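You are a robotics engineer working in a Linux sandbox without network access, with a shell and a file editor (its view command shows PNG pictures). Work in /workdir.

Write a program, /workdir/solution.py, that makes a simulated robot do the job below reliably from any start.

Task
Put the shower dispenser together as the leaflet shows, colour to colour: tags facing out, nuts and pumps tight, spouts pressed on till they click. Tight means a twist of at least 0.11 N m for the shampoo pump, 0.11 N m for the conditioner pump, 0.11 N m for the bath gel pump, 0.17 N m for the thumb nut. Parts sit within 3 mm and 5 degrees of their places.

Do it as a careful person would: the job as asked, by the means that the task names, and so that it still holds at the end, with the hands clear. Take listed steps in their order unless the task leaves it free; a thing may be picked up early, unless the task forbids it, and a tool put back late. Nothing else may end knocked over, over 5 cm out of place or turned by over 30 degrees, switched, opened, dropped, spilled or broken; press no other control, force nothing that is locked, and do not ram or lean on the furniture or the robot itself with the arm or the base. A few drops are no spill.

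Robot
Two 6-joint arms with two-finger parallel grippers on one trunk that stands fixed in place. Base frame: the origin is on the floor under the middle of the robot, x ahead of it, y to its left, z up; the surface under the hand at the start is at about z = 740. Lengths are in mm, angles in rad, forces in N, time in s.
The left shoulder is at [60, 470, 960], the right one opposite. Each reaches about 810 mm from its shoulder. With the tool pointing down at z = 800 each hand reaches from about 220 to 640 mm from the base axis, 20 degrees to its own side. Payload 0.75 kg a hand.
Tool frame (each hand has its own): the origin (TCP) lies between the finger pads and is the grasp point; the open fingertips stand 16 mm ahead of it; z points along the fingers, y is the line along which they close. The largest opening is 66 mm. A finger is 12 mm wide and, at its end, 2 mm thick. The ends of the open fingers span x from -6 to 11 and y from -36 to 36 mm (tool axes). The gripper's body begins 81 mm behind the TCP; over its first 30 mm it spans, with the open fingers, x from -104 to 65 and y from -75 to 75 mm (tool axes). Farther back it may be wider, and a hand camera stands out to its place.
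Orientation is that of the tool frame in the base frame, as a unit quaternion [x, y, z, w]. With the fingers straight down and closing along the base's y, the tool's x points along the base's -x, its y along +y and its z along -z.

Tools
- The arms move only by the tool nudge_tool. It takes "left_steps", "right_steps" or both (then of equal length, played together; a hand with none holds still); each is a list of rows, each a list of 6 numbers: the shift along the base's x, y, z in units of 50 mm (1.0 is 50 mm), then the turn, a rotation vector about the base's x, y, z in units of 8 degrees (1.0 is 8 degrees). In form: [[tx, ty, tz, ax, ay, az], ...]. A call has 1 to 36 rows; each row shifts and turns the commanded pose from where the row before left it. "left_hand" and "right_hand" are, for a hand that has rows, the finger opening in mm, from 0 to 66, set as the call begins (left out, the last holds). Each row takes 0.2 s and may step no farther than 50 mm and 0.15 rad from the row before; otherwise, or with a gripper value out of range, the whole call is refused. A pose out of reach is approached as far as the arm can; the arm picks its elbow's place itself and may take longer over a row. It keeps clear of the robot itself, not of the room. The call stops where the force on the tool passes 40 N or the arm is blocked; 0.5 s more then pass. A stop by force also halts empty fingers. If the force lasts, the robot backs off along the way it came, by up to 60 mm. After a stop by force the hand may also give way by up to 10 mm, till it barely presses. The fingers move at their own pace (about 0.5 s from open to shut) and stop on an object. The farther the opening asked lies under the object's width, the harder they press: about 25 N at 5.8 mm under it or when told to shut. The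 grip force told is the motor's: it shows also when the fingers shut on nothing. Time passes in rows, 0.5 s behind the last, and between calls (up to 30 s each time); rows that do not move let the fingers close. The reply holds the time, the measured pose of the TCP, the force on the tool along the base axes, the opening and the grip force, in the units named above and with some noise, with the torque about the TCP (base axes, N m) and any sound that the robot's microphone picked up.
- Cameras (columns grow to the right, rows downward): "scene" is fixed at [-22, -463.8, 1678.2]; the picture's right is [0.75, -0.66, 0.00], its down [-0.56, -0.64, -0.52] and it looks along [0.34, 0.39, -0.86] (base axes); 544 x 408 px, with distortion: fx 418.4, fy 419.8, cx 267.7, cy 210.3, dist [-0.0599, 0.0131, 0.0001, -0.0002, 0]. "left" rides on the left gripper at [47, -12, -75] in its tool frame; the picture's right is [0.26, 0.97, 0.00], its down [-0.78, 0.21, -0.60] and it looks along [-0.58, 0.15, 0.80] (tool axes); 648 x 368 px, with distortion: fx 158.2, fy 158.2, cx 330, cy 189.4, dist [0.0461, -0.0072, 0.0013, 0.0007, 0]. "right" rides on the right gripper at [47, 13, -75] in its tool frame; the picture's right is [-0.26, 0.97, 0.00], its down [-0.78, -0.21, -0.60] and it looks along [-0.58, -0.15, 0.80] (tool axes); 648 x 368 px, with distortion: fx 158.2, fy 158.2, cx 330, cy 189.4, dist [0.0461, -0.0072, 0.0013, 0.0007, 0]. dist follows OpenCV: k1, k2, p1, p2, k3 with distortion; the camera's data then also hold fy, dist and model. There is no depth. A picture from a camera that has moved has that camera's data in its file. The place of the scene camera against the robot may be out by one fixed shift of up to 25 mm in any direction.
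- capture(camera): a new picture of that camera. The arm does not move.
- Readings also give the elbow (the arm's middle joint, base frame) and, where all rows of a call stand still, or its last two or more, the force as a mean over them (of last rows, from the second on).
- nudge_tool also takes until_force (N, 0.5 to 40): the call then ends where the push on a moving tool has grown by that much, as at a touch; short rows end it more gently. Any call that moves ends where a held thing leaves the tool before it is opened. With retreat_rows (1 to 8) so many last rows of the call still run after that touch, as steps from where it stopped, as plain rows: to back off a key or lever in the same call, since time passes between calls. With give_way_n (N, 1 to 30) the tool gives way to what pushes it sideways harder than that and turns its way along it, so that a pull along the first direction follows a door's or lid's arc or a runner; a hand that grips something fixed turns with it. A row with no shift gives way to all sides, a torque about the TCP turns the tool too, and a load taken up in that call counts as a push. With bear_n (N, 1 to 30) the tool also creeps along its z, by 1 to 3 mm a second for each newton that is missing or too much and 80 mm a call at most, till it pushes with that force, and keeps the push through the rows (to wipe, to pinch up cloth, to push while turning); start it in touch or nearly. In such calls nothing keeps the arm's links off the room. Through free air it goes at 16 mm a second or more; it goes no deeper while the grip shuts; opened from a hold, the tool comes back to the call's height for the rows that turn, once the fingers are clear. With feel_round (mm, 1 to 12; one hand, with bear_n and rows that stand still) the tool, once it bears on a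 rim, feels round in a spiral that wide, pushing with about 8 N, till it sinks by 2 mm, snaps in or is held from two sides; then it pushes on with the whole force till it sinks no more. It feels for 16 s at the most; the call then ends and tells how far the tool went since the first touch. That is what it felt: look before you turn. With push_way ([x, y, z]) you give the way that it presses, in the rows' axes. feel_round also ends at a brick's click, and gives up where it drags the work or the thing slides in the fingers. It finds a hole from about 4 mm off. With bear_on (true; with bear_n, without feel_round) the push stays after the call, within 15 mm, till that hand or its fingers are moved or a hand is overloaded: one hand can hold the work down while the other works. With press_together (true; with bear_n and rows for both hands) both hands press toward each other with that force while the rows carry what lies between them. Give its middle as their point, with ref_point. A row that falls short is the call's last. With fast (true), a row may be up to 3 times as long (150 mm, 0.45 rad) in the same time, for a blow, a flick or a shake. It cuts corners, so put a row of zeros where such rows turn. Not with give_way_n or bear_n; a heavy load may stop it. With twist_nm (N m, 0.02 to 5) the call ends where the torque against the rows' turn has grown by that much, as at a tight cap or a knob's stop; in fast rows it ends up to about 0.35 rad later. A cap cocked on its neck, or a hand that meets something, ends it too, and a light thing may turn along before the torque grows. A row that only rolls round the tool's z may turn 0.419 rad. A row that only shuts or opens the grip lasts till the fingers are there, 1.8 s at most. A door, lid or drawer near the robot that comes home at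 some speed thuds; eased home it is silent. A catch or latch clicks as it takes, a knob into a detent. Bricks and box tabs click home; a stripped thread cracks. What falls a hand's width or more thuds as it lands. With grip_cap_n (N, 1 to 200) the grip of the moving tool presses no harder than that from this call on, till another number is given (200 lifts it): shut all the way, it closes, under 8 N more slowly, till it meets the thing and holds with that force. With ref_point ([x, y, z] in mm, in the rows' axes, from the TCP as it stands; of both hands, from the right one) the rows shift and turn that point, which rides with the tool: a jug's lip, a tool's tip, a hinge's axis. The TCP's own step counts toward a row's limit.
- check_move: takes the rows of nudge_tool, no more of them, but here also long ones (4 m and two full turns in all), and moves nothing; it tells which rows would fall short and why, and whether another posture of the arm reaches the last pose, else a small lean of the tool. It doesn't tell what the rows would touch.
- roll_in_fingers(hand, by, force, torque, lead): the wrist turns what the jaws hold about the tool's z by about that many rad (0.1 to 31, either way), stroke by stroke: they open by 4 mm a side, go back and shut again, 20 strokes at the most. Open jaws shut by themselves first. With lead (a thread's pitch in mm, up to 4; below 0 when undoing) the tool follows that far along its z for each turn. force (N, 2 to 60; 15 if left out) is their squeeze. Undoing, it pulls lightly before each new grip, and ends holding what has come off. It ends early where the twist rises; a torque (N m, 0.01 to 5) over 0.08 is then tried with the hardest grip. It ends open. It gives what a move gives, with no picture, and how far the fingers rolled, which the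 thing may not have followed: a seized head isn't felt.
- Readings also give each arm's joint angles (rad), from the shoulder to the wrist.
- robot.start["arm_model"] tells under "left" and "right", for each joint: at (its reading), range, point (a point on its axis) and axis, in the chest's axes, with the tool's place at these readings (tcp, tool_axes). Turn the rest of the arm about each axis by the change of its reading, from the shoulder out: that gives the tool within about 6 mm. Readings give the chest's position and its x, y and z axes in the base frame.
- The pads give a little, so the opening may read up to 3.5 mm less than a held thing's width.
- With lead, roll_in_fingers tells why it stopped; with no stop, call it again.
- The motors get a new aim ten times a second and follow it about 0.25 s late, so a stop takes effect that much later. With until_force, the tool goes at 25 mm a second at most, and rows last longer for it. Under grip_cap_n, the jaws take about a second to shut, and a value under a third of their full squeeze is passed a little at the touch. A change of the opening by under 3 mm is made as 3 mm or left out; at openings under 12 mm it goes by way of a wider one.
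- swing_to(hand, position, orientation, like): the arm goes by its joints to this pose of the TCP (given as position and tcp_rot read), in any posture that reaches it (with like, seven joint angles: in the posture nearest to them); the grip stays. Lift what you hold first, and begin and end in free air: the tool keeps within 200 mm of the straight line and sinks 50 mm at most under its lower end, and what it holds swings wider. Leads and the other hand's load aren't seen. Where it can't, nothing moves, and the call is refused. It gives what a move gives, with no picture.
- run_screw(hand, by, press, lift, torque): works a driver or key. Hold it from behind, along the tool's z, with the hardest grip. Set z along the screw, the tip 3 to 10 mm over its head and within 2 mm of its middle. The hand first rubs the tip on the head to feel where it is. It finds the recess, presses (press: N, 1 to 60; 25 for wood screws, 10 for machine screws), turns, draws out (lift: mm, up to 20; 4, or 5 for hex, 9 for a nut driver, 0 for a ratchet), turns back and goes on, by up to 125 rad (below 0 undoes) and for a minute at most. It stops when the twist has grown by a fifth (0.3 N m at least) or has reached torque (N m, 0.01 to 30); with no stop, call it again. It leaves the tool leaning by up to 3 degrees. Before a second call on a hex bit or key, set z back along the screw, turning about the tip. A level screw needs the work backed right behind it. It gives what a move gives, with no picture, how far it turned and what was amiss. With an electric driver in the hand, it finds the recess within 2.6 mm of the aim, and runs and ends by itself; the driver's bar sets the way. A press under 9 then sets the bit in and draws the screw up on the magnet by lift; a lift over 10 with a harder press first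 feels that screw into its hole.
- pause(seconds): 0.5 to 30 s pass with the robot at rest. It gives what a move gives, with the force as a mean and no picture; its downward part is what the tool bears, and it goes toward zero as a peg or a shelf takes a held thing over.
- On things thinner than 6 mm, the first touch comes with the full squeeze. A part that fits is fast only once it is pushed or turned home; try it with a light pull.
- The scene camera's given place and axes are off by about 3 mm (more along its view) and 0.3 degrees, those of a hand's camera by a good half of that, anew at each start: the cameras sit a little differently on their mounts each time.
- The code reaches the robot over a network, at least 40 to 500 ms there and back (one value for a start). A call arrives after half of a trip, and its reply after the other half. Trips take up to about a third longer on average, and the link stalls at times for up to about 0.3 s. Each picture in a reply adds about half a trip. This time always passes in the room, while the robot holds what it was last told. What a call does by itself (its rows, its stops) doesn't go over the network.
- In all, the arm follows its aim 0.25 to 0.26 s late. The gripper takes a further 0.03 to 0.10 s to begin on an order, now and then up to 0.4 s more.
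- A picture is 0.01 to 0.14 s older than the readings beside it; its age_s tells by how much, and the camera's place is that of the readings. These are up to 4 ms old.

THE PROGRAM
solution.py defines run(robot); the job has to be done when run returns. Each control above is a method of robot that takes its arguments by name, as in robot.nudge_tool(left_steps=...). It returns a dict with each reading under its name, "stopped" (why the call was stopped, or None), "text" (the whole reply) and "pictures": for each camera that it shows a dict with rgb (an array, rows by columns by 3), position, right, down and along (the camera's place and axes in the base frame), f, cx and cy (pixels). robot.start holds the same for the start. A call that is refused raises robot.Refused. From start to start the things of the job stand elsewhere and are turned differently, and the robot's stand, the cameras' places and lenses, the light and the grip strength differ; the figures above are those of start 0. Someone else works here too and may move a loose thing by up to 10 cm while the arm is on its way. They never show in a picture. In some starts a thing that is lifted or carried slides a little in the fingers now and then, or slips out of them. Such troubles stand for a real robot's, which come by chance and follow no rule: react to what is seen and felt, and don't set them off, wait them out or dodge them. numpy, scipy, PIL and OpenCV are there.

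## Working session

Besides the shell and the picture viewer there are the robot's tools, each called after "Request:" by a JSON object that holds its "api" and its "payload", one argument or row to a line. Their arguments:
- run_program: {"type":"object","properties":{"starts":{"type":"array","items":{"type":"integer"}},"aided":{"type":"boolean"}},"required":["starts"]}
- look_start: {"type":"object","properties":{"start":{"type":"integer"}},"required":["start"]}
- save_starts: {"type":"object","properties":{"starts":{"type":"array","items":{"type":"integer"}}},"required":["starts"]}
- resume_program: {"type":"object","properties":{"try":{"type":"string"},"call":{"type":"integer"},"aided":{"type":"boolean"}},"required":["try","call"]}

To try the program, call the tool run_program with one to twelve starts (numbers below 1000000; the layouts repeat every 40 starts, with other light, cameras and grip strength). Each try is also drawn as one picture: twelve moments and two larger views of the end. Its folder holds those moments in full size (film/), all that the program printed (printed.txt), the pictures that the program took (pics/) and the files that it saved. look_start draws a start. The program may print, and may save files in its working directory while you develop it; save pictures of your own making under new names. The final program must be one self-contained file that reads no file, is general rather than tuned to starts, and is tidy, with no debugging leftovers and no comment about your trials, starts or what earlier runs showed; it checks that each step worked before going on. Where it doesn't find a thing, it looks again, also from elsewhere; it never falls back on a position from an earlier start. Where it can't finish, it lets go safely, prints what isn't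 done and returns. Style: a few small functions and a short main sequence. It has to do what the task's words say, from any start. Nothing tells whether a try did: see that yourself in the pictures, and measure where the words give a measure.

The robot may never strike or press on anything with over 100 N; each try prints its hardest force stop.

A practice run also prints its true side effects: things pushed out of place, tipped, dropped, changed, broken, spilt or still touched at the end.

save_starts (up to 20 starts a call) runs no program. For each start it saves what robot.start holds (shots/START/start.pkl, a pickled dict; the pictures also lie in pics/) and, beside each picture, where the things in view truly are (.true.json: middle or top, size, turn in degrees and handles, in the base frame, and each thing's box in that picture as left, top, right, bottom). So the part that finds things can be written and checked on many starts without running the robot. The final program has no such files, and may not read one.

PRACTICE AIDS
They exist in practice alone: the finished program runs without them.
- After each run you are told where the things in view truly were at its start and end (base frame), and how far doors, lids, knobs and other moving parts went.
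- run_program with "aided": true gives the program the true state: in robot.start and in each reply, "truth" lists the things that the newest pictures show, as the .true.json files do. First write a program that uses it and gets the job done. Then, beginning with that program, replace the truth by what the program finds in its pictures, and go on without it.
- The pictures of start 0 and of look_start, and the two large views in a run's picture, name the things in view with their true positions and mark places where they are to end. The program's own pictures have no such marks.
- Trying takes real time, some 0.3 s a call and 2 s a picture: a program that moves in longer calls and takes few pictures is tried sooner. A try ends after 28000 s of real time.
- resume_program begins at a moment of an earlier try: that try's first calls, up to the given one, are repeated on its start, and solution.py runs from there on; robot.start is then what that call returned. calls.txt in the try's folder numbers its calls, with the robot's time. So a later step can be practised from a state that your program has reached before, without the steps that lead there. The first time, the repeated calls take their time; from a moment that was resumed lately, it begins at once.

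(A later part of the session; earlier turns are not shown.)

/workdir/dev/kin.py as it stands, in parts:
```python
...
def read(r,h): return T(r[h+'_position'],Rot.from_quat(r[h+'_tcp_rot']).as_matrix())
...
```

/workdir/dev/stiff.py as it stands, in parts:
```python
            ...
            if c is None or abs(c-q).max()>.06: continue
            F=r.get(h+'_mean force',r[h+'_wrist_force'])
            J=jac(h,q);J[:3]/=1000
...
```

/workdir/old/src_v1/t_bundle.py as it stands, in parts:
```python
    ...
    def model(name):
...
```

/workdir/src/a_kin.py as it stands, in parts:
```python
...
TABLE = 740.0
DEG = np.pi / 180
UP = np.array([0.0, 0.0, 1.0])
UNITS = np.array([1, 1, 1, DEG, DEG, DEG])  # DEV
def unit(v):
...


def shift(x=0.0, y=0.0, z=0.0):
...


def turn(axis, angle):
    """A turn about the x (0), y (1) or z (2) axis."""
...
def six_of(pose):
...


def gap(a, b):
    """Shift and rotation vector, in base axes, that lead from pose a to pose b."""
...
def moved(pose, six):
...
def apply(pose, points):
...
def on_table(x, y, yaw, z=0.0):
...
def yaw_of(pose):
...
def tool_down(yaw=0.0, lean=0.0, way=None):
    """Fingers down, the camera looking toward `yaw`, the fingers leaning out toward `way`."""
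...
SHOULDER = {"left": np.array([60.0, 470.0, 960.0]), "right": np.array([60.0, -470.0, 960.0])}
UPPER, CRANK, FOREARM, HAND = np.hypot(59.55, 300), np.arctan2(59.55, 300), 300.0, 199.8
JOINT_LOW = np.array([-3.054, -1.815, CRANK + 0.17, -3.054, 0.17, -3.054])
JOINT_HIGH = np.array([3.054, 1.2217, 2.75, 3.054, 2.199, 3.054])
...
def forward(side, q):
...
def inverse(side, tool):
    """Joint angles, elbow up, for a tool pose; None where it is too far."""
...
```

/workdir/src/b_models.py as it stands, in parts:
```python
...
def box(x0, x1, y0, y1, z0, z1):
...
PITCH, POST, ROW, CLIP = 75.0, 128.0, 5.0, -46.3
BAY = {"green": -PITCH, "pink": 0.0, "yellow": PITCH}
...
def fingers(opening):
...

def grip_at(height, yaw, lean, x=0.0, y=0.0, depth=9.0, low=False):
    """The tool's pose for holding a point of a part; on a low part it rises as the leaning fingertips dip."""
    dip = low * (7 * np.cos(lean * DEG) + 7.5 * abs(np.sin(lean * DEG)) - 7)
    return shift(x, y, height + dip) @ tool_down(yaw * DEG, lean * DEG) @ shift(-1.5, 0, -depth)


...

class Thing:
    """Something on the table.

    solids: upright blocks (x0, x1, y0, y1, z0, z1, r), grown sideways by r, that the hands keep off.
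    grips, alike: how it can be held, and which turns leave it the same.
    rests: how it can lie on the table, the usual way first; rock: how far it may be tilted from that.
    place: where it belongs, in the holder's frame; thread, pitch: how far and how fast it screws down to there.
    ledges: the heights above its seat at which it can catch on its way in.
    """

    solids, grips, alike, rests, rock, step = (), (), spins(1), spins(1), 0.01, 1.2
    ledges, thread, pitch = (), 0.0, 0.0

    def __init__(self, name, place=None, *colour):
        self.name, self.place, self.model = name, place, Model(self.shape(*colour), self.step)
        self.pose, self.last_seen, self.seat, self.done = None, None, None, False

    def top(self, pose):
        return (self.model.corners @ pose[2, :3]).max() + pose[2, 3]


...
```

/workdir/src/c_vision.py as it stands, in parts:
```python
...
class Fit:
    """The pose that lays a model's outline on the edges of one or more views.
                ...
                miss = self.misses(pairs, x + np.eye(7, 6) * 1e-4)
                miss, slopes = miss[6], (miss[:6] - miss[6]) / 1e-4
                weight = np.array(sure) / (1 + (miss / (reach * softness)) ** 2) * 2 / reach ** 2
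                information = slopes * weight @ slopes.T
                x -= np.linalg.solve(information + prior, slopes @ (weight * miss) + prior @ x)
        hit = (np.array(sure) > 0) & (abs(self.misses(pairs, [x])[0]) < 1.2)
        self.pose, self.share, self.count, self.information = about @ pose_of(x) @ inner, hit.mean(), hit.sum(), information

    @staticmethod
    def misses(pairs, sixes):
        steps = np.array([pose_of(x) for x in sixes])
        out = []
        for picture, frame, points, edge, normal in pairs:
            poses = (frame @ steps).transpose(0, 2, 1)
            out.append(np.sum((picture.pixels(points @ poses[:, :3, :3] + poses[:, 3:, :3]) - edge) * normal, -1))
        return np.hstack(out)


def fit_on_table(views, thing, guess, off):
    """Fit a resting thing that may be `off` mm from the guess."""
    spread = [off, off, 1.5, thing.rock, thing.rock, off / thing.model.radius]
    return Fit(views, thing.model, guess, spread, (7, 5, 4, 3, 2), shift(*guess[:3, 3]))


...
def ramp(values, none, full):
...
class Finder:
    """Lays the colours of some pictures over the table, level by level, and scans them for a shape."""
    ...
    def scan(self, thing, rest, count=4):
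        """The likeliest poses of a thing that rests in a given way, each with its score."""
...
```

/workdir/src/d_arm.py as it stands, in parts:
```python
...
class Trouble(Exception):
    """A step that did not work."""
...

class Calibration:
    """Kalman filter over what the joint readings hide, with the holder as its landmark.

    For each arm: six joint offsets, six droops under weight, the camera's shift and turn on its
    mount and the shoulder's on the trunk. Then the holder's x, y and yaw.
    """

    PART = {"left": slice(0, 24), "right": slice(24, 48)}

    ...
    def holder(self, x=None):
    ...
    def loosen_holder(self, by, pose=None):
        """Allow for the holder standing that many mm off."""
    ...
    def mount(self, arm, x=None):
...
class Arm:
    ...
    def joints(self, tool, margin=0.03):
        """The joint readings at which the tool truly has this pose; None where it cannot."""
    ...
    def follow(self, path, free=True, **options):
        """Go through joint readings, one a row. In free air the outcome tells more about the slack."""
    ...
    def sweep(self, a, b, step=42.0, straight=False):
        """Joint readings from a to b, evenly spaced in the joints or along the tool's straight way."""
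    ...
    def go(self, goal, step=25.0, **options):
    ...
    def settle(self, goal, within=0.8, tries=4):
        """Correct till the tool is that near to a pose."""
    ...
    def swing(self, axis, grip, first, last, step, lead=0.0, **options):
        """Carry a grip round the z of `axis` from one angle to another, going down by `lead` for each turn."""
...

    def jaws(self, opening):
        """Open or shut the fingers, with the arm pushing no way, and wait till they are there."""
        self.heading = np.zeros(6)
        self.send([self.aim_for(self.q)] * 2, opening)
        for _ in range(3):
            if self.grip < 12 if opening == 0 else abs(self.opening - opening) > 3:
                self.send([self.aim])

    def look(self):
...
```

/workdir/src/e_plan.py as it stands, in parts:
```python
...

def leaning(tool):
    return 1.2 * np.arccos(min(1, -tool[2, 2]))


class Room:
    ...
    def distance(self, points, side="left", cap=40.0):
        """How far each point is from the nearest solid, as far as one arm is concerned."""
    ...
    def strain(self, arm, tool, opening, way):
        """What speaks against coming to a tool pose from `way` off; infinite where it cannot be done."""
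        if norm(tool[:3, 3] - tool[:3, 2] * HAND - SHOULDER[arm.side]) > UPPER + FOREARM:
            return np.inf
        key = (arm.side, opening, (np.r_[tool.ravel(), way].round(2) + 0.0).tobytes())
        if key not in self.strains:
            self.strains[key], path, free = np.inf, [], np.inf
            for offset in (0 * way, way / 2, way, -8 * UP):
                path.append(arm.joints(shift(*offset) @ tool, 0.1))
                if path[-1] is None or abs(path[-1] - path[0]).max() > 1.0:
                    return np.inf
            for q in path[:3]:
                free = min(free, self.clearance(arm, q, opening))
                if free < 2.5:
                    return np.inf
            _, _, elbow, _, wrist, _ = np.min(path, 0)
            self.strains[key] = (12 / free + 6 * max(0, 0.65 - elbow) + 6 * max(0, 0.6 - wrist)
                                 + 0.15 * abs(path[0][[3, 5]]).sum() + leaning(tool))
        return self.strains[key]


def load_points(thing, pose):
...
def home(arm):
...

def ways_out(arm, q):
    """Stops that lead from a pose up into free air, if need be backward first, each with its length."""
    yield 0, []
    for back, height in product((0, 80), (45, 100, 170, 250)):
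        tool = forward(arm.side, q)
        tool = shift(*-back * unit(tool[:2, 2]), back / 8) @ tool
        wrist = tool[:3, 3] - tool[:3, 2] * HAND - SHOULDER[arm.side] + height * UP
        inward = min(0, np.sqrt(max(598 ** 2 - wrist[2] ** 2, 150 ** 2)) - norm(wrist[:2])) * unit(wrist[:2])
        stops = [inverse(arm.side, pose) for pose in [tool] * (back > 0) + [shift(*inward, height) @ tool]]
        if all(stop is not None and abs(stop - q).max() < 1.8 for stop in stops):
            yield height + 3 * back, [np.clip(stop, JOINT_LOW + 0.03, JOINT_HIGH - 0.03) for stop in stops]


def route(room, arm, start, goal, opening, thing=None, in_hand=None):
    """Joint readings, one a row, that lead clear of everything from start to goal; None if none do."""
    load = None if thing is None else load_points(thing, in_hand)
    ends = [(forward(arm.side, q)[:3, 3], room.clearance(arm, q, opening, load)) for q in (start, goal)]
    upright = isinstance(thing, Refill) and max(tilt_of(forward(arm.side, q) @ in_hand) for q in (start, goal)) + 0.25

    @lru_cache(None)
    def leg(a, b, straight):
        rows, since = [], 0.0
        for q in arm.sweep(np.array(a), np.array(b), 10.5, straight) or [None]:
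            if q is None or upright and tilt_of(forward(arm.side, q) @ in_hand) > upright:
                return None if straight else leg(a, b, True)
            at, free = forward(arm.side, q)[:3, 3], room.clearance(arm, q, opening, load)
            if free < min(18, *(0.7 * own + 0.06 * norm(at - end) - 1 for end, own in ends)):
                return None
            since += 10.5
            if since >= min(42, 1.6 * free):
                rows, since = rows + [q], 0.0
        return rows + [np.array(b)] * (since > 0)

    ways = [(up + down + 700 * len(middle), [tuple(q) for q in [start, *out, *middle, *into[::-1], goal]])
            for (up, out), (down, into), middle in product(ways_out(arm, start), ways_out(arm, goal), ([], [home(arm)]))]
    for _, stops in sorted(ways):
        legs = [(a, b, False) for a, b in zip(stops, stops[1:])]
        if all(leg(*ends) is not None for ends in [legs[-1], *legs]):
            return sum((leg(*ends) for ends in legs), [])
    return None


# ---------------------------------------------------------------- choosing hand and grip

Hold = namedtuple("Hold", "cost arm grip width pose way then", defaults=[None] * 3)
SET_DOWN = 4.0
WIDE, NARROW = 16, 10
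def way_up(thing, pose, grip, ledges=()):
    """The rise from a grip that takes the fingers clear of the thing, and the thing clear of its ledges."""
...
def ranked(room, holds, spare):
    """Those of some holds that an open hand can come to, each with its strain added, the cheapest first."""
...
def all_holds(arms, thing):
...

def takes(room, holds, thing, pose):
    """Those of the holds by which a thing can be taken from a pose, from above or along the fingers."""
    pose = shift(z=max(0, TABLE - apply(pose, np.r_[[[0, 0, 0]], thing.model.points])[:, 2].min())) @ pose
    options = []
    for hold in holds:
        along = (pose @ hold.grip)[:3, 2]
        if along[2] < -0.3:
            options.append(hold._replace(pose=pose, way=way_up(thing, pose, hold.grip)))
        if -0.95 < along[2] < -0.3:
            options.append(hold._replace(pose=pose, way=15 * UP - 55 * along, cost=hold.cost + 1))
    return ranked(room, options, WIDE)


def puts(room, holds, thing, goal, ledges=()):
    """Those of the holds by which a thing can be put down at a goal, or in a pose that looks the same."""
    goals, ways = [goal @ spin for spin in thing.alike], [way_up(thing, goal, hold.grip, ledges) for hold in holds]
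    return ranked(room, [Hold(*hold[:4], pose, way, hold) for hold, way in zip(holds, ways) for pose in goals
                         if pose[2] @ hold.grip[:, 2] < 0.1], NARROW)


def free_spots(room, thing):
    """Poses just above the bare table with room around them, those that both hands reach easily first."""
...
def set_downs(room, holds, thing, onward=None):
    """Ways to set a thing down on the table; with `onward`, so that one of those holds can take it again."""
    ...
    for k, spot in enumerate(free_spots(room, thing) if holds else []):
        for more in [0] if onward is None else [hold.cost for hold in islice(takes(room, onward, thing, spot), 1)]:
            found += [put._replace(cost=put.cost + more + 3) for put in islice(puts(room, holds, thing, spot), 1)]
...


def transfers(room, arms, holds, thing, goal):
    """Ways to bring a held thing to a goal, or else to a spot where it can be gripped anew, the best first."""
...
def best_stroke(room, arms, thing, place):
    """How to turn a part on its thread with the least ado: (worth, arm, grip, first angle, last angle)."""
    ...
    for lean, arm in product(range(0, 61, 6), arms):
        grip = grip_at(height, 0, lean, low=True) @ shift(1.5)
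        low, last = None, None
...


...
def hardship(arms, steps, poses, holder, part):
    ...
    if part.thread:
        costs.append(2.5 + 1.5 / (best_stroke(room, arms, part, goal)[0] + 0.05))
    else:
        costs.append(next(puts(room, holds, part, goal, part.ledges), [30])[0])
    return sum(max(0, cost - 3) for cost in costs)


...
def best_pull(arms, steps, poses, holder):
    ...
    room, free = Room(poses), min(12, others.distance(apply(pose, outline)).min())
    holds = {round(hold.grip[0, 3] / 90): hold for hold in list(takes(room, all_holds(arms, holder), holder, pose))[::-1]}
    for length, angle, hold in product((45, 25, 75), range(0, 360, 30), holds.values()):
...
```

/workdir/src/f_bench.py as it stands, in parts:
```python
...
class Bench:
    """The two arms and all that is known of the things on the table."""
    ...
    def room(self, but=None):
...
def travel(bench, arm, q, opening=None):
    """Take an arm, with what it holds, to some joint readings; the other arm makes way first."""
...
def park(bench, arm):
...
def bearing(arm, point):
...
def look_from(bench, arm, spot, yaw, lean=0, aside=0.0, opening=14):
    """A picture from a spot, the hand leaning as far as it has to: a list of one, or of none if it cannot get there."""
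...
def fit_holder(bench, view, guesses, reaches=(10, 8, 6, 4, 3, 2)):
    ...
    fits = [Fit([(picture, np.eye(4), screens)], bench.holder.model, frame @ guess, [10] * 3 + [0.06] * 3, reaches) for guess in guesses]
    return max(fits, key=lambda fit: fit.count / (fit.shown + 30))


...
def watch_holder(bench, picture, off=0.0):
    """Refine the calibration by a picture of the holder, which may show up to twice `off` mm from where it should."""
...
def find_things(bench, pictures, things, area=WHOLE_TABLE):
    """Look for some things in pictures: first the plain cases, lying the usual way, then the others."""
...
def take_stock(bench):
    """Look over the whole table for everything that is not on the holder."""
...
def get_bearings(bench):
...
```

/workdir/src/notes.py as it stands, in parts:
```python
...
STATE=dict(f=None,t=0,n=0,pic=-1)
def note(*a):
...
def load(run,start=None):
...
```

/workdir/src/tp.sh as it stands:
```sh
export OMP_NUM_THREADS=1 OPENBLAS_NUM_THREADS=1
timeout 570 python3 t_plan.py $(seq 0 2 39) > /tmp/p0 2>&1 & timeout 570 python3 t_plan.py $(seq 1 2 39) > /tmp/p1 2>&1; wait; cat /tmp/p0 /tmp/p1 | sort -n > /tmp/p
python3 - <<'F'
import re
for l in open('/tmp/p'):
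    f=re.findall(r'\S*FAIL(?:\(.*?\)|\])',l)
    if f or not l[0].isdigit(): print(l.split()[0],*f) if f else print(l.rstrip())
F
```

```bash
cd /workdir/src; export OMP_NUM_THREADS=1 OPENBLAS_NUM_THREADS=1; python3 - <<'E'
import re
s=open('b_models.py').read()
i=s.index('def grip_at(');j=s.index('class Thing')
s=s[:i]+'''PADS = shift(1.5, 0, 9)


def grips(point, width, yaws, leans, cost=0.0):
    """Ways to hold a part at a point: (cost, pose of the tool in the part's frame, width held)."""
    return [(cost, shift(*point) @ tool_down(yaw * DEG, lean * DEG) @ inv(PADS), width)
            for yaw, lean in product(yaws, range(-leans, leans + 1, 8))]


'''+s[j:]
def setg(cls,new):
    global s
    i=s.index('    grips = ',s.index('class '+cls+'('));j=s.index('\n\n\nclass',i);s=s[:i]+'    grips = '+new+s[j:]
setg('Holder','''(sum((grips((x, ROW, 18), 4, (90, 270), 48) for x in (-100, -25, 25, 100)), [])
             + sum((grips((x, -20, 18), 4, (0, 180), 48) for x in BAY.values()), [])
             + sum((grips((x, ROW, z), 13, range(0, 360, 20), 56, z / 20) for x in (-POST, POST) for z in (35, 65)), [])
             + sum((grips((x, 53, 60), 4, (0, 180), 48, 4) for x in (-120, 0, 120)), []))''')
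setg('Tag','grips((0, 0, 26), 5, (0, 180), 64) + grips((0, 0, 27), 50, (90, 270), 96, 1)')
setg('Refill','grips((0, 0, 95), 46, range(0, 360, 90), 88) + grips((0, 0, 127), 24, range(0, 360, 15), 56, 2)')
setg('Plate','grips((0, 0, 3), 44, (0, 180), 48) + sum((grips((x, 0, 4.5), 50, (90, 270), 32, 4) for x in (-PITCH / 2, PITCH / 2)), [])')
setg('Nut','grips((0, 0, 8.5), 24, range(0, 360, 20), 48)\n    askew = (-12, 12)')
setg('Pump','''(sum((grips((0, 0, 8.5), 33, {roll, -roll, 180 + roll, 180 - roll}, 136, roll / 14) for roll in (0, 10, 20, 28)), [])
             + sum((grips((0, 0, z), width, (-30, -15, 0, 15, 30, 150, 165, 180, 195, 210), 136, 5 + abs(z) / 40)
                    for z, width in ((29, 6), (-35, 4), (-55, 4), (-75, 4), (-95, 4))), []))''')
setg('Spout','grips((0, 0, 11), 24, (90, 270), 88) + grips((0, 0, 11), 24, (50, 70, 110, 130, 230, 250, 290, 310), 56, 0.7)\n    askew = (-22, -11, 11, 22)')
s=s.replace("    ledges, thread, pitch = (), 0.0, 0.0\n","    askew, ledges, thread, pitch = (), (), 0.0, 0.0\n")
s=s.replace("    rests: how it can lie","    askew: by how many degrees a hand may lean sideways, since the shutting fingers will tilt it.\n    rests: how it can lie")
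open('b_models.py','w').write(s)

s=open('e_plan.py').read()
i=s.index('def ways_out');j=s.index('def route')
s=s[:i]+'''def ways_out(arm, q):
    """Stops that lead from a pose up into free air, if need be sideways first, each way with its length."""
    yield 0, [q]
    for aside, angle, height in [(0, 0, height) for height in (45, 100, 170, 250)] + list(product((70, 130), range(0, 360, 45), [200])):
        tool = shift(*apply(turn(2, angle * DEG), (aside, 0, 0))) @ forward(arm.side, q)
        wrist = tool[:3, 3] - tool[:3, 2] * HAND - SHOULDER[arm.side] + height * UP
        inward = min(0, np.sqrt(max(598 ** 2 - wrist[2] ** 2, 150 ** 2)) - norm(wrist[:2])) * unit(wrist[:2])
        stops = [inverse(arm.side, pose) for pose in [tool] * (aside > 0) + [shift(*inward, height) @ tool]]
        if all(stop is not None and abs(stop - q).max() < 1.8 for stop in stops):
            yield height + 2 * aside, [q] + [np.clip(stop, JOINT_LOW + 0.03, JOINT_HIGH - 0.03) for stop in stops]


'''+s[j:]
i=s.index('    ways = [(up + down');j=s.index('# ---------------------------------------------------------------- choosing')
s=s[:i]+'''    def through(stops):
        legs = [(tuple(a), tuple(b), False) for a, b in zip(stops, stops[1:])]
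        return sum((leg(*key) for key in legs), []) if all(leg(*key) is not None for key in legs) else None

    outs = islice((way for way in ways_out(arm, start) if through(way[1]) is not None), 5)
    ins = islice((way for way in ways_out(arm, goal) if through(way[1][::-1]) is not None), 5)
    ways = [(up + down + 700 * len(middle), out + middle + into[::-1]) for (up, out), (down, into), middle in product(outs, ins, ([], [home(arm)]))]
    return next(filter(None, (through(stops) for _, stops in sorted(ways, key=itemgetter(0)))), None)


'''+s[j:]
i=s.index('def takes(');j=s.index('def puts(')
s=s[:i]+'''def takes(room, holds, thing, pose):
    """Those of the holds by which a thing can be taken from a pose, from above or along the fingers.

    A grip is made a little shallower where the fingertips would meet what the thing lies on.
    """
    pose = shift(z=max(0, TABLE - min(pose[2, 3], apply(pose, thing.model.corners)[:, 2].min()))) @ pose
    options = []
    for hold, askew in product(holds, (0, *thing.askew)):
        tool = pose @ hold.grip @ PADS @ turn(0, askew * DEG) @ inv(PADS)
        if tool[2, 2] < -0.5 and in_reach(hold.arm, tool):
            half = min(66, hold.width + WIDE) / 2 + 2.5
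            tips = apply(tool, box(-4, 9, -half, half, 16, 16)[::2]) + np.arange(7)[:, None, None] * UP
            free = np.minimum(room.distance(tips.reshape(-1, 3), cap=2).reshape(7, 4), tips[:, :, 2] - TABLE).min(1)
            for rise in np.flatnonzero(free > 0.9)[:1]:
                grip = inv(pose) @ shift(z=rise) @ pose @ hold.grip
                first = Hold(hold.cost + rise ** 2 / 16 + abs(askew) / 4, hold.arm, grip, hold.width, shift(z=rise) @ tool @ inv(grip), way_up(thing, pose, grip))
                options += [first] + [first._replace(cost=first.cost + 2, way=10 * UP - 55 * tool[:3, 2])] * int(tool[2, 2] > -0.95)
    return ranked(room, options, WIDE)


'''+s[j:]
s=s.replace('''        if norm(tool[:3, 3] - tool[:3, 2] * HAND - SHOULDER[arm.side]) > UPPER + FOREARM:
''','''        if not in_reach(arm, tool):
''').replace('''def leaning(''','''def in_reach(arm, tool):
    return norm(tool[:3, 3] - tool[:3, 2] * HAND - SHOULDER[arm.side]) < UPPER + FOREARM


def leaning(''')
s=s.replace("grip = grip_at(height, 0, lean, low=True) @ shift(1.5)","grip = shift(z=height + 3 * ramp(lean, 0, 30)) @ tool_down(0, lean * DEG) @ shift(z=-PADS[2, 3])")
s=s.replace("islice(takes(room, onward, thing, spot), 1)","islice(takes(room, onward, thing, shift(z=-SET_DOWN) @ spot), 1)")
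s=s.replace("holds = {round(hold.grip[0, 3] / 90): hold","holds = {round(hold.grip[0, 3] / 100): hold")
s=s.replace("return sum(max(0, cost - 3) for cost in costs)","return sum(max(0, cost - 3.5) for cost in costs)").replace("costs.append(2.5 + 1.5 /","costs.append(3 + 1.5 /")
open('e_plan.py','w').write(s)
E
bash tp.sh; grep PULL /tmp/p | sed 's/!FAIL([^)]*)/!/g'; wc -l /tmp/p
```

```text
1 Pl!FAIL(lock 206,250 takes 21 free 21 puts 3) Pubbbbbb!FAIL(sham 328,-292 takes 141 free 145 puts 3)
9 Ta!FAIL(bath 403,313 takes 75 free 88 puts 0) Pl!FAIL(lock 322,257 takes 80 free 80 puts 3) Pu!FAIL(sham 619,-274 takes 0 free 0 puts 3)
14 Pubbbbbb!FAIL(bath 384,-308 takes 196 free 221 puts 3)
22 Pl!FAIL(lock 200,290 takes 15 free 15 puts 3)
25 Sp!FAIL(bath 642,-58 takes 0 free 0 puts 3)
29 Rebbbbbb!FAIL(sham 646,317 takes 244 free 244 puts 3)
30 Pl!FAIL(lock 250,82 takes 54 free 54 puts 3)
31 Pu!FAIL(cond 722,-224 takes 0 free 0 puts 3)
9 PULL(-45,0,-2) TaL5>R1 TaL6>R2 Ta! Pl! NuL4[24:2.6] PuR7[18:2.4] PuR4[24:2.1] Pu! 63 15
11 PULL(-63,-38,4) PuR20>L3 24 15
14 PULL(-38,22,3) PuR13 PubR6 Pubbbbbb! SpR11>L2 72 21
15 PULL(-21,12,2) NuR11>L2 PuR8>L3 SpR7>L1 16 29
17 PULL(-21,-12,-2) TaL8>R1 TaL7>R1 NuR3[6:2.4] 19 14
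26 PULL(-22,12,-0) NuL4[36:1.0] PuR5[36:2.1] PuR12>L3 SpR9>L4 18 25
29 PULL(-7,-22,-2) TaL6>R1 TaL6>R2 TaL8>R4 ReL6>R2 ReL8>R3 Rebbbbbb! NuL7[42:0.8] NuR2[6:2.6] PuR4[42:1.0] PuR6[36:1.8] PuR4[18:2.1] 14 23
31 PULL(-65,36,-3) NuR6[30:1.6] PuR4[18:2.1] Pu! 48 13
33 /tmp/p
```

```bash
cd /workdir/src; cat > g_job.py <<'E'
from f_bench import *  # DEV
from notes import compare, checkpoint  # DEV

# ---------------------------------------------------------------- close looks


def around(pose, reach):
    x, y = pose[:2, 3]
    return x - reach, x + reach, y - reach, y + reach


def locate(bench, picture, thing):
    """Bring the pose of a loose thing up to date from a close picture; it becomes None if the thing is gone."""
    view, old = bench.view(picture, thing), thing.pose
    fits = [fit_on_table([view], thing, old, 5)]
    if fits[0].share < 0.75:
        found = Finder([picture], [inv(view[1])], around(old, 24)).scan(thing, shift(*-old[:2, 3], -TABLE) @ old, 3)
        fits += [fit_on_table([view], thing, pose, 5) for _, pose in found]
    fit = max(fits, key=Fit.worth)
    note('locate', thing.name, fit.share, fit.count, gap(old, fit.pose) / UNITS, compare(bench, thing, fit.pose))  # DEV
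    thing.last_seen, thing.pose = old, thing.turned_like(fit.pose, old) if fit.share > 0.5 else None
    if thing.pose is None:
        find_things(bench, [picture], [thing], around(old, 130))


def search(bench, thing):
    """Look for a thing round where it was last seen, then all over the table, then from lower down."""
    def look_round(spot, reach):
        arm = min(bench.arms, key=lambda arm: norm(spot[:3, 3] - SHOULDER[arm.side]))
        way, pictures = bearing(arm, spot[:, 3]), []
        for aside in (0, 0.8, -0.8):
            if thing.pose is None:
                eye = np.r_[spot[:2, 3], TABLE] + apply(turn(2, way + aside), (-60, 0, 175))
                pictures += look_from(bench, arm, eye, way + aside)
                find_things(bench, pictures, [thing] * (len(pictures) > 1), around(spot, reach))
    if thing.last_seen is not None:
        look_round(thing.last_seen, 170)
    if thing.pose is None:
        take_stock(bench)
    for x, y in product((300, 550), (-400, -150, 150, 400)):
        look_round(on_table(x, y, 0), 170)
    if thing.pose is None:
        raise Trouble(f"the {thing.name} is not to be seen")


def study_grip(bench, arm):
    """Measure how the held thing sits in the fingers; gives the picture."""
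    picture, thing = arm.look(), arm.held
    view = [(picture, inv(bench.calibration.mount(arm)), None)]
    fit = Fit(view, thing.model, arm.in_hand, [1.2, 0.4, 1.0, 0.015, 0.03, 0.015], about=PADS)
    if fit.share < 0.75:
        down = -arm.tool()[2, :3]
        guesses = [shift(*down * slid) @ PADS @ turn(1, swung) @ inv(PADS) @ arm.in_hand for slid, swung in product((0, 6), (0, 0.2, -0.2))]
        loose = max((Fit(view, thing.model, guess, [4, 0.6, 4, 0.04, 0.2, 0.06], (10, 7, 4, 3, 2), PADS) for guess in guesses), key=Fit.worth)
        fit = loose if loose.worth() > fit.worth() + 0.12 else fit
    note('in hand', thing.name, fit.share, fit.count, six_of(inv(PADS) @ fit.pose @ inv(arm.in_hand) @ PADS) / UNITS)  # DEV
    if fit.share > 0.45:
        arm.in_hand = thing.turned_like(fit.pose, arm.in_hand)
    picture.screens.append((thing.model, view[0][1] @ arm.in_hand))
    return picture


def check_seat(bench, arm, part):
    """Make sure by a picture that a part sits where it has been put."""
    picture = arm.look()
    watch_holder(bench, picture)
    view = bench.view(picture, part)
    fit = Fit([view], part.model, part.pose, [2, 2, 3, 0.03, 0.03, 0.1], (8, 6, 4, 3, 2))
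    miss = six_of(inv(part.pose) @ part.turned_like(fit.pose, part.pose))
    note('seat', part.name, fit.share, fit.count, miss / UNITS, compare(bench, part, part.pose))  # DEV


# ---------------------------------------------------------------- handling


def above(hold):
    return hold.arm.joints(shift(*hold.way) @ hold.pose @ hold.grip)


def choose(bench, thing, plan):
    """The first of the ways to move a thing, as plan(room, holds) gives them, for which the arm finds its routes."""
    room = bench.room(thing)
    holds = [Hold(0, arm, inv(arm.in_hand), arm.opening + 1.5) for arm in bench.arms if arm.held is thing]
    for put in plan(room, holds or list(takes(room, all_holds(bench.arms, thing), thing, thing.pose))):
        arm, start = put.arm, put.arm.q if holds else above(put.then)
        if route(room, arm, start, above(put), put.width, thing, inv(put.grip)):
            if holds or route(bench.room(), arm, arm.q, start, min(66, put.width + WIDE)):
                note('chose', thing.name, arm.side, put.cost, put.width, put.pose[:3, 3], leaning(put.pose @ put.grip) / 1.2 / DEG)  # DEV
                return put
    raise OutOfReach(f"no hand can move the {thing.name}")


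def approach(bench, thing, plan):
    """Bring a hand over a thing till a close picture shows it there; gives how to take it and where to put it."""
    for _ in range(5):
        if thing.pose is None:
            search(bench, thing)
        put = choose(bench, thing, plan)
        travel(bench, put.arm, above(put.then), min(66, put.width + WIDE))
        locate(bench, put.arm.look(), thing)
        for hold in takes(bench.room(thing), [put.then], thing, thing.pose) if thing.pose is not None else ():
            if norm(gap(hold.pose @ hold.grip, put.then.pose @ put.grip) * [1, 1, 1, 50, 50, 50]) < 12:
                return hold, put
    raise Trouble(f"the {thing.name} does not stay where it is seen")


def grasp(hold):
    arm, tool = hold.arm, hold.pose @ hold.grip
    arm.go(shift(*hold.way * 0.7) @ tool)
    arm.go(shift(*unit(hold.way) * 3) @ tool, 15)
    arm.settle(tool, 1.0)
    arm.jaws(0)
    note('grasp', hold.width, arm.opening, arm.grip, six_of(inv(tool) @ arm.tool()) / UNITS)  # DEV
    if not max(0.8, hold.width - 4.5) < arm.opening < hold.width + 3:
        raise Trouble("the fingers did not shut as they should")


def pick_up(bench, thing, hold):
    arm = hold.arm
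    grasp(hold)
    x, _, z = (inv(arm.tool()) @ hold.pose @ hold.grip)[:3, 3]
    arm.hold(thing, shift(x, 0, z) @ inv(hold.grip))
    thing.pose = None
    arm.go(shift(z=6) @ arm.tool(), free=False)
    arm.go(shift(*hold.way) @ hold.pose @ hold.grip, 15)
    study_grip(bench, arm)


def height_over(arm, tool):
    return (arm.tool() @ PADS - tool @ PADS)[2, 3]


def pass_ledge(arm, tool, ledge):
    """Lower the held part past a ledge, feeling round for the opening if it catches; gives the aim that fits."""
    arm.go(shift(z=ledge + 6) @ tool, 15)
    arm.settle(shift(z=ledge + 5) @ tool, 0.6, 6)
    low = shift(z=ledge - 8) @ tool
    arm.go(low, 4, free=False)
    for radius in (1.5, 2.5, 3.5, 5, 6.5, None):
        note('ledge', ledge, radius, gap(tool, arm.tool()) / UNITS)  # DEV
        if height_over(arm, tool) < ledge - 2.8:
            return shift(*gap(tool, arm.tool())[:2] * (radius != 1.5)) @ tool
        if radius:
            arm.stir(low, radius)
    raise Trouble(f"the {arm.held.name} does not go in")


def press_home(arm, tool):
    for depth in (9, 15, 22, 30):
        if "snap" not in arm.sounds:
            arm.go(shift(z=-depth) @ tool, 3, free=False)
            note('press', depth, gap(tool, arm.tool()) / UNITS, arm.reply[arm.side + '_wrist_force'], arm.sounds)  # DEV
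    if "snap" not in arm.sounds:
        raise Trouble(f"the {arm.held.name} does not click")


def release(arm):
    thing, rise = arm.held, way_up(arm.held, arm.tool() @ arm.in_hand, inv(arm.in_hand))
    thing.pose = arm.tool() @ arm.in_hand
    arm.hold(None)
    arm.jaws(min(66, arm.opening + 1.5 + NARROW))
    arm.go(shift(*rise) @ arm.tool(), 15)


def put_in(bench, arm, goal):
    """Put the held part on the holder and let go of it once it is down."""
    part, seat = arm.held, inv(bench.calibration.holder()) @ goal
    travel(bench, arm, arm.joints(shift(*way_up(part, goal, inv(arm.in_hand), part.ledges)) @ goal @ inv(arm.in_hand)))
    bench.calibration.loosen_holder(0.3)
    watch_holder(bench, study_grip(bench, arm))
    note('hover', compare(bench, part, arm.tool() @ arm.in_hand))  # DEV
    tool, arm.sounds = bench.calibration.holder() @ seat @ inv(arm.in_hand), ""
    for ledge in part.ledges:
        tool = pass_ledge(arm, tool, ledge)
    arm.go(shift(z=-4) @ tool, 4, free=False)
    note('down', gap(tool, arm.tool()) / UNITS)  # DEV
    if height_over(arm, tool) > 3:
        arm.stir(shift(z=-6) @ tool, 2)
    if isinstance(part, Spout):
        press_home(arm, tool)
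    if height_over(arm, tool) > 3.5:
        raise Trouble(f"the {part.name} does not go down")
    part.seat = seat
    release(arm)


def put_down(bench, arm, spot):
    """Set the held thing down on the table."""
    tool = shift(z=-SET_DOWN) @ spot @ inv(arm.in_hand)
    travel(bench, arm, arm.joints(shift(*way_up(arm.held, spot, inv(arm.in_hand))) @ tool))
    arm.go(shift(z=7) @ tool, 15)
    arm.settle(shift(z=6) @ tool, 1.0)
    arm.go(shift(z=-4) @ tool, 4, free=False)
    note('set down', gap(tool, arm.tool()) / UNITS)  # DEV
    release(arm)


def stroke(arm, axis, grip, first, last, part, twist, step):
    """Grip a part anew and turn it till the twist has grown by that much; gives the angle and whether it has."""
    arm.swing(axis, grip, arm.angle_round(axis, grip, first, last), first, 0.4)
    arm.settle(axis @ turn(2, first) @ grip, 1.5)
    arm.jaws(0)
    if abs(arm.opening + 1 - part.hold[1]) > 3.5:
        raise Trouble(f"the {part.name} is not between the fingers")
    try:
        arm.swing(shift(z=-1.5) @ axis, grip, first, last, step, part.pitch, twist_nm=twist)
    except Stopped:
        if "twist" not in arm.reply["stopped"] and "torque" not in arm.reply["stopped"]:
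            raise
    turned, tight = first - arm.angle_round(axis, grip, first, last), bool(arm.reply["stopped"])
    note('stroke', turned, tight, arm.opening, gap(axis @ turn(2, first - turned) @ grip, arm.tool())[:5] / UNITS[:5], arm.reply[arm.side + '_moment'])  # DEV
    arm.jaws(part.hold[1] + NARROW)
    return turned, tight


def screw_tight(bench, part):
    """Run a part down its thread, then tighten it slowly till it twice refuses to turn."""
    worth, *choice = best_stroke(bench.room(part), bench.arms, part, bench.calibration.holder() @ part.place)
    if not worth:
        raise OutOfReach(f"no hand can turn the {part.name}")
    arm, grip, first, last = choice
    note('screw', arm.side, leaning(grip) / 1.2 / DEG, first - last)  # DEV
    travel(bench, arm, arm.joints(shift(z=40) @ bench.calibration.holder() @ part.place @ turn(2, first) @ grip), part.hold[1] + NARROW)
    check_seat(bench, arm, part)
    axis, stops = bench.calibration.holder() @ part.place, 0
    arm.go(axis @ turn(2, first) @ grip, 12)
    angle, whole = 0.0, 2 * np.pi * part.thread / part.pitch
    while stops < 3:
        turned, tight = stroke(arm, axis, grip, first, max(last, first - 0.9) if stops else last, part, part.twists[stops > 0], 0.04 if stops else 0.14)
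        angle, stops = angle + max(turned, 0.1), stops + 1 if tight else 0
        if angle > 1.5 * whole + 8:
            raise Trouble(f"the {part.name} does not get tight")
    note('screwed', angle / 2 / np.pi)  # DEV
    part.seat = part.place
    arm.go(shift(z=45) @ arm.tool(), 15)
    return arm


def bring(bench, part):
    """Take a part to its place on the holder, if need be by way of the table."""
    def goal():
        return bench.calibration.holder() @ part.place @ shift(z=part.thread)

    def plan(room, holds):
        return transfers(room, bench.arms, holds, part, goal())

    for _ in range(4):
        if any(arm.held is part for arm in bench.arms):
            put = choose(bench, part, plan)
        else:
            hold, put = approach(bench, part, plan)
            pick_up(bench, part, hold)
        if norm(gap(put.pose, goal())[:3]) < 1:
            put_in(bench, put.arm, put.pose)
            return put.arm
        put_down(bench, put.arm, put.pose)
    raise Trouble(f"the {part.name} cannot be brought to its place")


def back_off(bench):
    """After a trouble: note what has left the fingers, and take the working hand up."""
    for arm in bench.arms:
        if not arm.parked:
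            if arm.held is not None and arm.opening < max(0.8, arm.held_width - 8):
                arm.held.last_seen = arm.tool()
                arm.hold(None)
            if arm.held is None:
                arm.jaws(min(66, arm.opening + NARROW))
            for _, stops in islice(ways_out(arm, arm.q), 1, 2):
                arm.follow(arm.sweep(*stops[:2], 10))


def install(bench, part):
    for attempts_left in range(2, -1, -1):
        try:
            arm = bring(bench, part) if part.seat is None else None
            arm = screw_tight(bench, part) if part.thread else arm
            check_seat(bench, arm, part)
            part.done = True
            return
        except Trouble as trouble:
            note('TROUBLE', trouble)  # DEV
            back_off(bench)
            if not attempts_left:
                raise


def next_part(bench, step):
    """Of a step's parts that are left, one that lies free and belongs farthest from the hand on its side."""
    def urgency(part):
        if part.pose is None:
            return 0
        covered = bench.room(part).distance(load_points(part, shift(z=12) @ part.pose)).min() == 0
        shoulder = SHOULDER["left" if part.pose[1, 3] > 0 else "right"]
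        return norm((bench.holder.pose @ part.place)[:3, 3] - shoulder) - 200 * covered
    return max((part for part in step if not part.done), key=urgency, default=None)


def assemble(bench):
    for step in bench.steps:
        while part := next_part(bench, step):
            checkpoint(bench, part)  # DEV
            install(bench, part)


def run(robot):
    bench = Bench(robot)
    try:
        get_bearings(bench)
        assemble(bench)
    except Trouble as trouble:
        print(f"Stopped: {trouble}. Not done:", ", ".join(part.name for step in bench.steps for part in step if not part.done))
    for arm in bench.arms:
        park(bench, arm)
E
python3 - <<'E'
s=open('d_arm.py').read()
s=s.replace('''class Calibration:''','''class OutOfReach(Trouble):
    """A step for which there is no room."""


class Calibration:''')
s=s.replace('''    def jaws(self''','''    def angle_round(self, axis, grip, first, last):
        """At which angle of a swing the tool stands."""
        angles = np.linspace(first, last, 25)
        paths = [(self.joints(axis @ turn(2, a) @ grip, -0.1), a) for a in angles]
        near = min((norm(q - self.q), a) for q, a in paths if q is not None)[1]
        return near + yaw_of(inv(axis @ turn(2, near)) @ self.tool() @ inv(grip))

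    def stir(self, tool, radius):
        """Go once round a pose, and rock a little about the upright."""
        angles = np.linspace(0, 2.3 * np.pi, 12)
        path = [self.joints(moved(tool, radius * np.array([np.cos(a), np.sin(a), 0, 0, 0, np.sin(2 * a) / 200])), -0.03) for a in angles]
        self.follow([q for q in path + [self.joints(tool, -0.03)] if q is not None] or [self.q], free=False)

    def hold(self, thing, in_hand=None):
        """Note what the fingers hold now; its weight changes the slack."""
        self.held, self.in_hand, self.held_width = thing, in_hand, self.opening
        if thing is None:
            self.slack = self.bare_slack
        else:
            self.bare_slack = self.slack.copy()
            self.slack_cov[1:5, 0, 0] += 0.004 ** 2 * isinstance(thing, (Refill, Plate))

    def jaws(self''')
open('d_arm.py','w').write(s)
s=open('b_models.py').read()
s=s.replace('''    def top(self, pose):''','''    def turned_like(self, pose, other):
        """Of the poses that look the same as this one, that which is nearest to the other."""
        angle, step = yaw_of(inv(pose) @ other), 2 * np.pi / len(self.alike)
        return pose @ turn(2, angle if step < 1 else step * round(angle / step))

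    def top(self, pose):''')
open('b_models.py','w').write(s)
s=open('c_vision.py').read()
s=s.replace('''    @staticmethod
    def misses''','''    def worth(self):
        return self.count / (self.shown + 20)

    @staticmethod
    def misses''')
s=s.replace('''    return Fit(views, thing.model, guess, spread, (7, 5, 4, 3, 2), shift(*guess[:3, 3]))''','''    fit = Fit(views, thing.model, guess, spread, (7, 5, 4, 3, 2), shift(*guess[:3, 3]))
    fit.pose = thing.turned_like(fit.pose, guess)
    return fit''')
open('c_vision.py','w').write(s)
s=open('f_bench.py').read()
s=s.replace("key=lambda fit: fit.count / (fit.shown + 30))","key=Fit.worth)")
open('f_bench.py','w').write(s)
s=open('g_job.py').read()
s=s.replace("def stroke(arm, axis, grip, first, last, part, twist, step):","def stroke(arm, axis, grip, first, last, part, slowly):").replace('''grown by that much; gives the angle and whether it has."""
''','''grown; gives the angle and whether it has."""
    end, step = (max(last, first - 0.9), 0.04) if slowly else (last, 0.14)
''').replace("grip, first, last, step, part.pitch, twist_nm=twist)","grip, first, end, step, part.pitch, twist_nm=part.twists[slowly])").replace("first, max(last, first - 0.9) if stops else last, part, part.twists[stops > 0], 0.04 if stops else 0.14)","first, last, part, stops > 0)")
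open('g_job.py','w').write(s)
E
cat >> notes.py <<'E'
OFF={'holder':(0,0,69),'refill':(0,0,69),'tag':(0,0,17),'plate':(0,0,3),'nut':(0,0,6),'pump':(0,0,-37),'spout':(0,-13,10)}
def compare(bench,thing,pose):
    """truth minus estimate, in the holder's frame"""
    from a_kin import apply,on_table,inv,DEG,yaw_of
    T=bench.robot.last.get('truth');T=T['things'] if isinstance(T,dict) else (T or [])
    for t in T:
        if t['name']=='dispenser holder': STATE['H']=on_table(*t['centre'][:2],t['yaw']*DEG)
    c=[t for t in T if t['name']==thing.name]
    if not c or 'H' not in STATE: return ''
    L=inv(bench.calibration.holder())@pose;e=apply(L,OFF[thing.name.split()[-1]]);t=min(c,key=lambda t:np.linalg.norm(apply(inv(STATE['H']),t['centre'])-e))
    return f"TRUE {(apply(inv(STATE['H']),t['centre'])-e).round(1)} yaw {(t['yaw']-(yaw_of(STATE['H'])+yaw_of(L))/DEG+180)%360-180:.0f} tilt {t['tilt']}"
def checkpoint(bench,part):
    r=bench.robot;bench.robot=None
    for a in bench.arms: a.robot=None
    pickle.dump((bench,STATE.get('H')),open(f"ck_{STATE['n']}.pkl",'wb'));bench.robot=r
    for a in bench.arms: a.robot=r
    note('=====',part.name,'real',round(time.time()-T0))
T0=time.time()
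E
cat > exp.py <<'E'
import g_job,pickle,os,notes,json
from g_job import *
def run(robot):
    cfg=json.load(open('/workdir/src/cfg.json'))
    if robot.start['time']>1:
        bench,H=pickle.load(open(cfg['ck'],'rb'));bench.robot=robot;notes.STATE['n']=int(cfg['ck'].split('_')[-1][:-4])
        if H is not None: notes.STATE['H']=H
        for a in bench.arms: a.robot=robot
        try: assemble(bench)
        except Trouble as t: note('END',t)
        for a in bench.arms: park(bench,a)
    else: g_job.run(robot)
E
echo '{}' > cfg.json; cat >> f_bench.py <<'E'
    for tag in bench.steps[0]:  # DEV
        if tag.pose is not None and tag.pose[0, 1] < 0: tag.pose = tag.pose @ turn(2, np.pi)  # DEV
E
python3 -c "import g_job"; grep -E '^(3|21|28|27) ' /tmp/p
```

```text
3 4 12
21 PuR15>R3 4 23
27 RebbL3 NuL6[36:0.8] PuR3[30:1.6] PuR4[6:2.4] 3 15
28 4 12
```

Request:
{"api": "run_program", "payload": {
  "starts": [3],
  "aided": true
}}

```text
start 3: the program ran to its end; ended at 1450 s after 711 calls; force stops 0; side effects: none; picture: runs/033_start3/film.png
truly, at the start (base frame, mm): dispenser holder middle [392.0, -30.0, 809.0], turned -88.0 degrees; shampoo refill middle [534.0, 307.0, 809.0], turned -105.0 degrees; shampoo tag middle [416.0, 359.0, 762.0], turned -112.0 degrees; conditioner refill middle [553.0, -21.0, 809.0], turned 81.0 degrees; conditioner tag middle [358.0, 215.0, 762.0], turned -112.0 degrees; bath gel refill middle [528.0, 154.0, 809.0], turned 64.0 degrees; bath gel tag middle [387.0, 287.0, 762.0], turned -112.0 degrees; lock plate middle [276.0, 266.0, 755.0], turned -85.0 degrees; shampoo pump middle [554.0, -160.0, 751.0], turned -162.0 degrees; shampoo spout middle [314.0, -464.0, 750.0], turned -21.0 degrees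; conditioner pump middle [320.0, -212.0, 754.0], turned -38.0 degrees; conditioner spout middle [601.0, -341.0, 750.0], turned -151.0 degrees; bath gel pump middle [399.0, -525.0, 751.0], turned 158.0 degrees; bath gel spout middle [494.0, -493.0, 750.0], turned 67.0 degrees; thumb nut middle [284.0, 42.0, 746.0], turned -151.0 degrees; thumb nut middle [381.0, -224.0, 746.0], turned -113.0 degrees
truly, at the end (base frame, mm): dispenser holder middle [390.0, -30.0, 809.0], turned -88.0 degrees; shampoo refill middle [392.0, 45.0, 817.0], turned -180.0 degrees; shampoo tag middle [342.0, 43.0, 765.0], turned -88.0 degrees; conditioner refill middle [395.0, -30.0, 817.0], turned 1.0 degrees; conditioner tag middle [344.0, -32.0, 765.0], turned -88.0 degrees; bath gel refill middle [397.0, -104.0, 817.0], turned 92.0 degrees; bath gel tag middle [347.0, -108.0, 765.0], turned -88.0 degrees; lock plate middle [395.0, -31.0, 864.0], turned 92.0 degrees; shampoo pump middle [392.0, 45.0, 835.0], turned 114.0 degrees; shampoo spout middle [380.0, 46.0, 908.0], turned -92.0 degrees; conditioner pump middle [395.0, -30.0, 835.0], turned 105.0 degrees; conditioner spout middle [382.0, -30.0, 908.0], turned -88.0 degrees; bath gel pump middle [397.0, -104.0, 835.0], turned 97.0 degrees; bath gel spout middle [384.0, -104.0, 908.0], turned -91.0 degrees; thumb nut middle [399.0, -158.0, 873.0], turned -173.0 degrees; thumb nut middle [391.0, 98.0, 873.0], turned 166.0 degrees
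```

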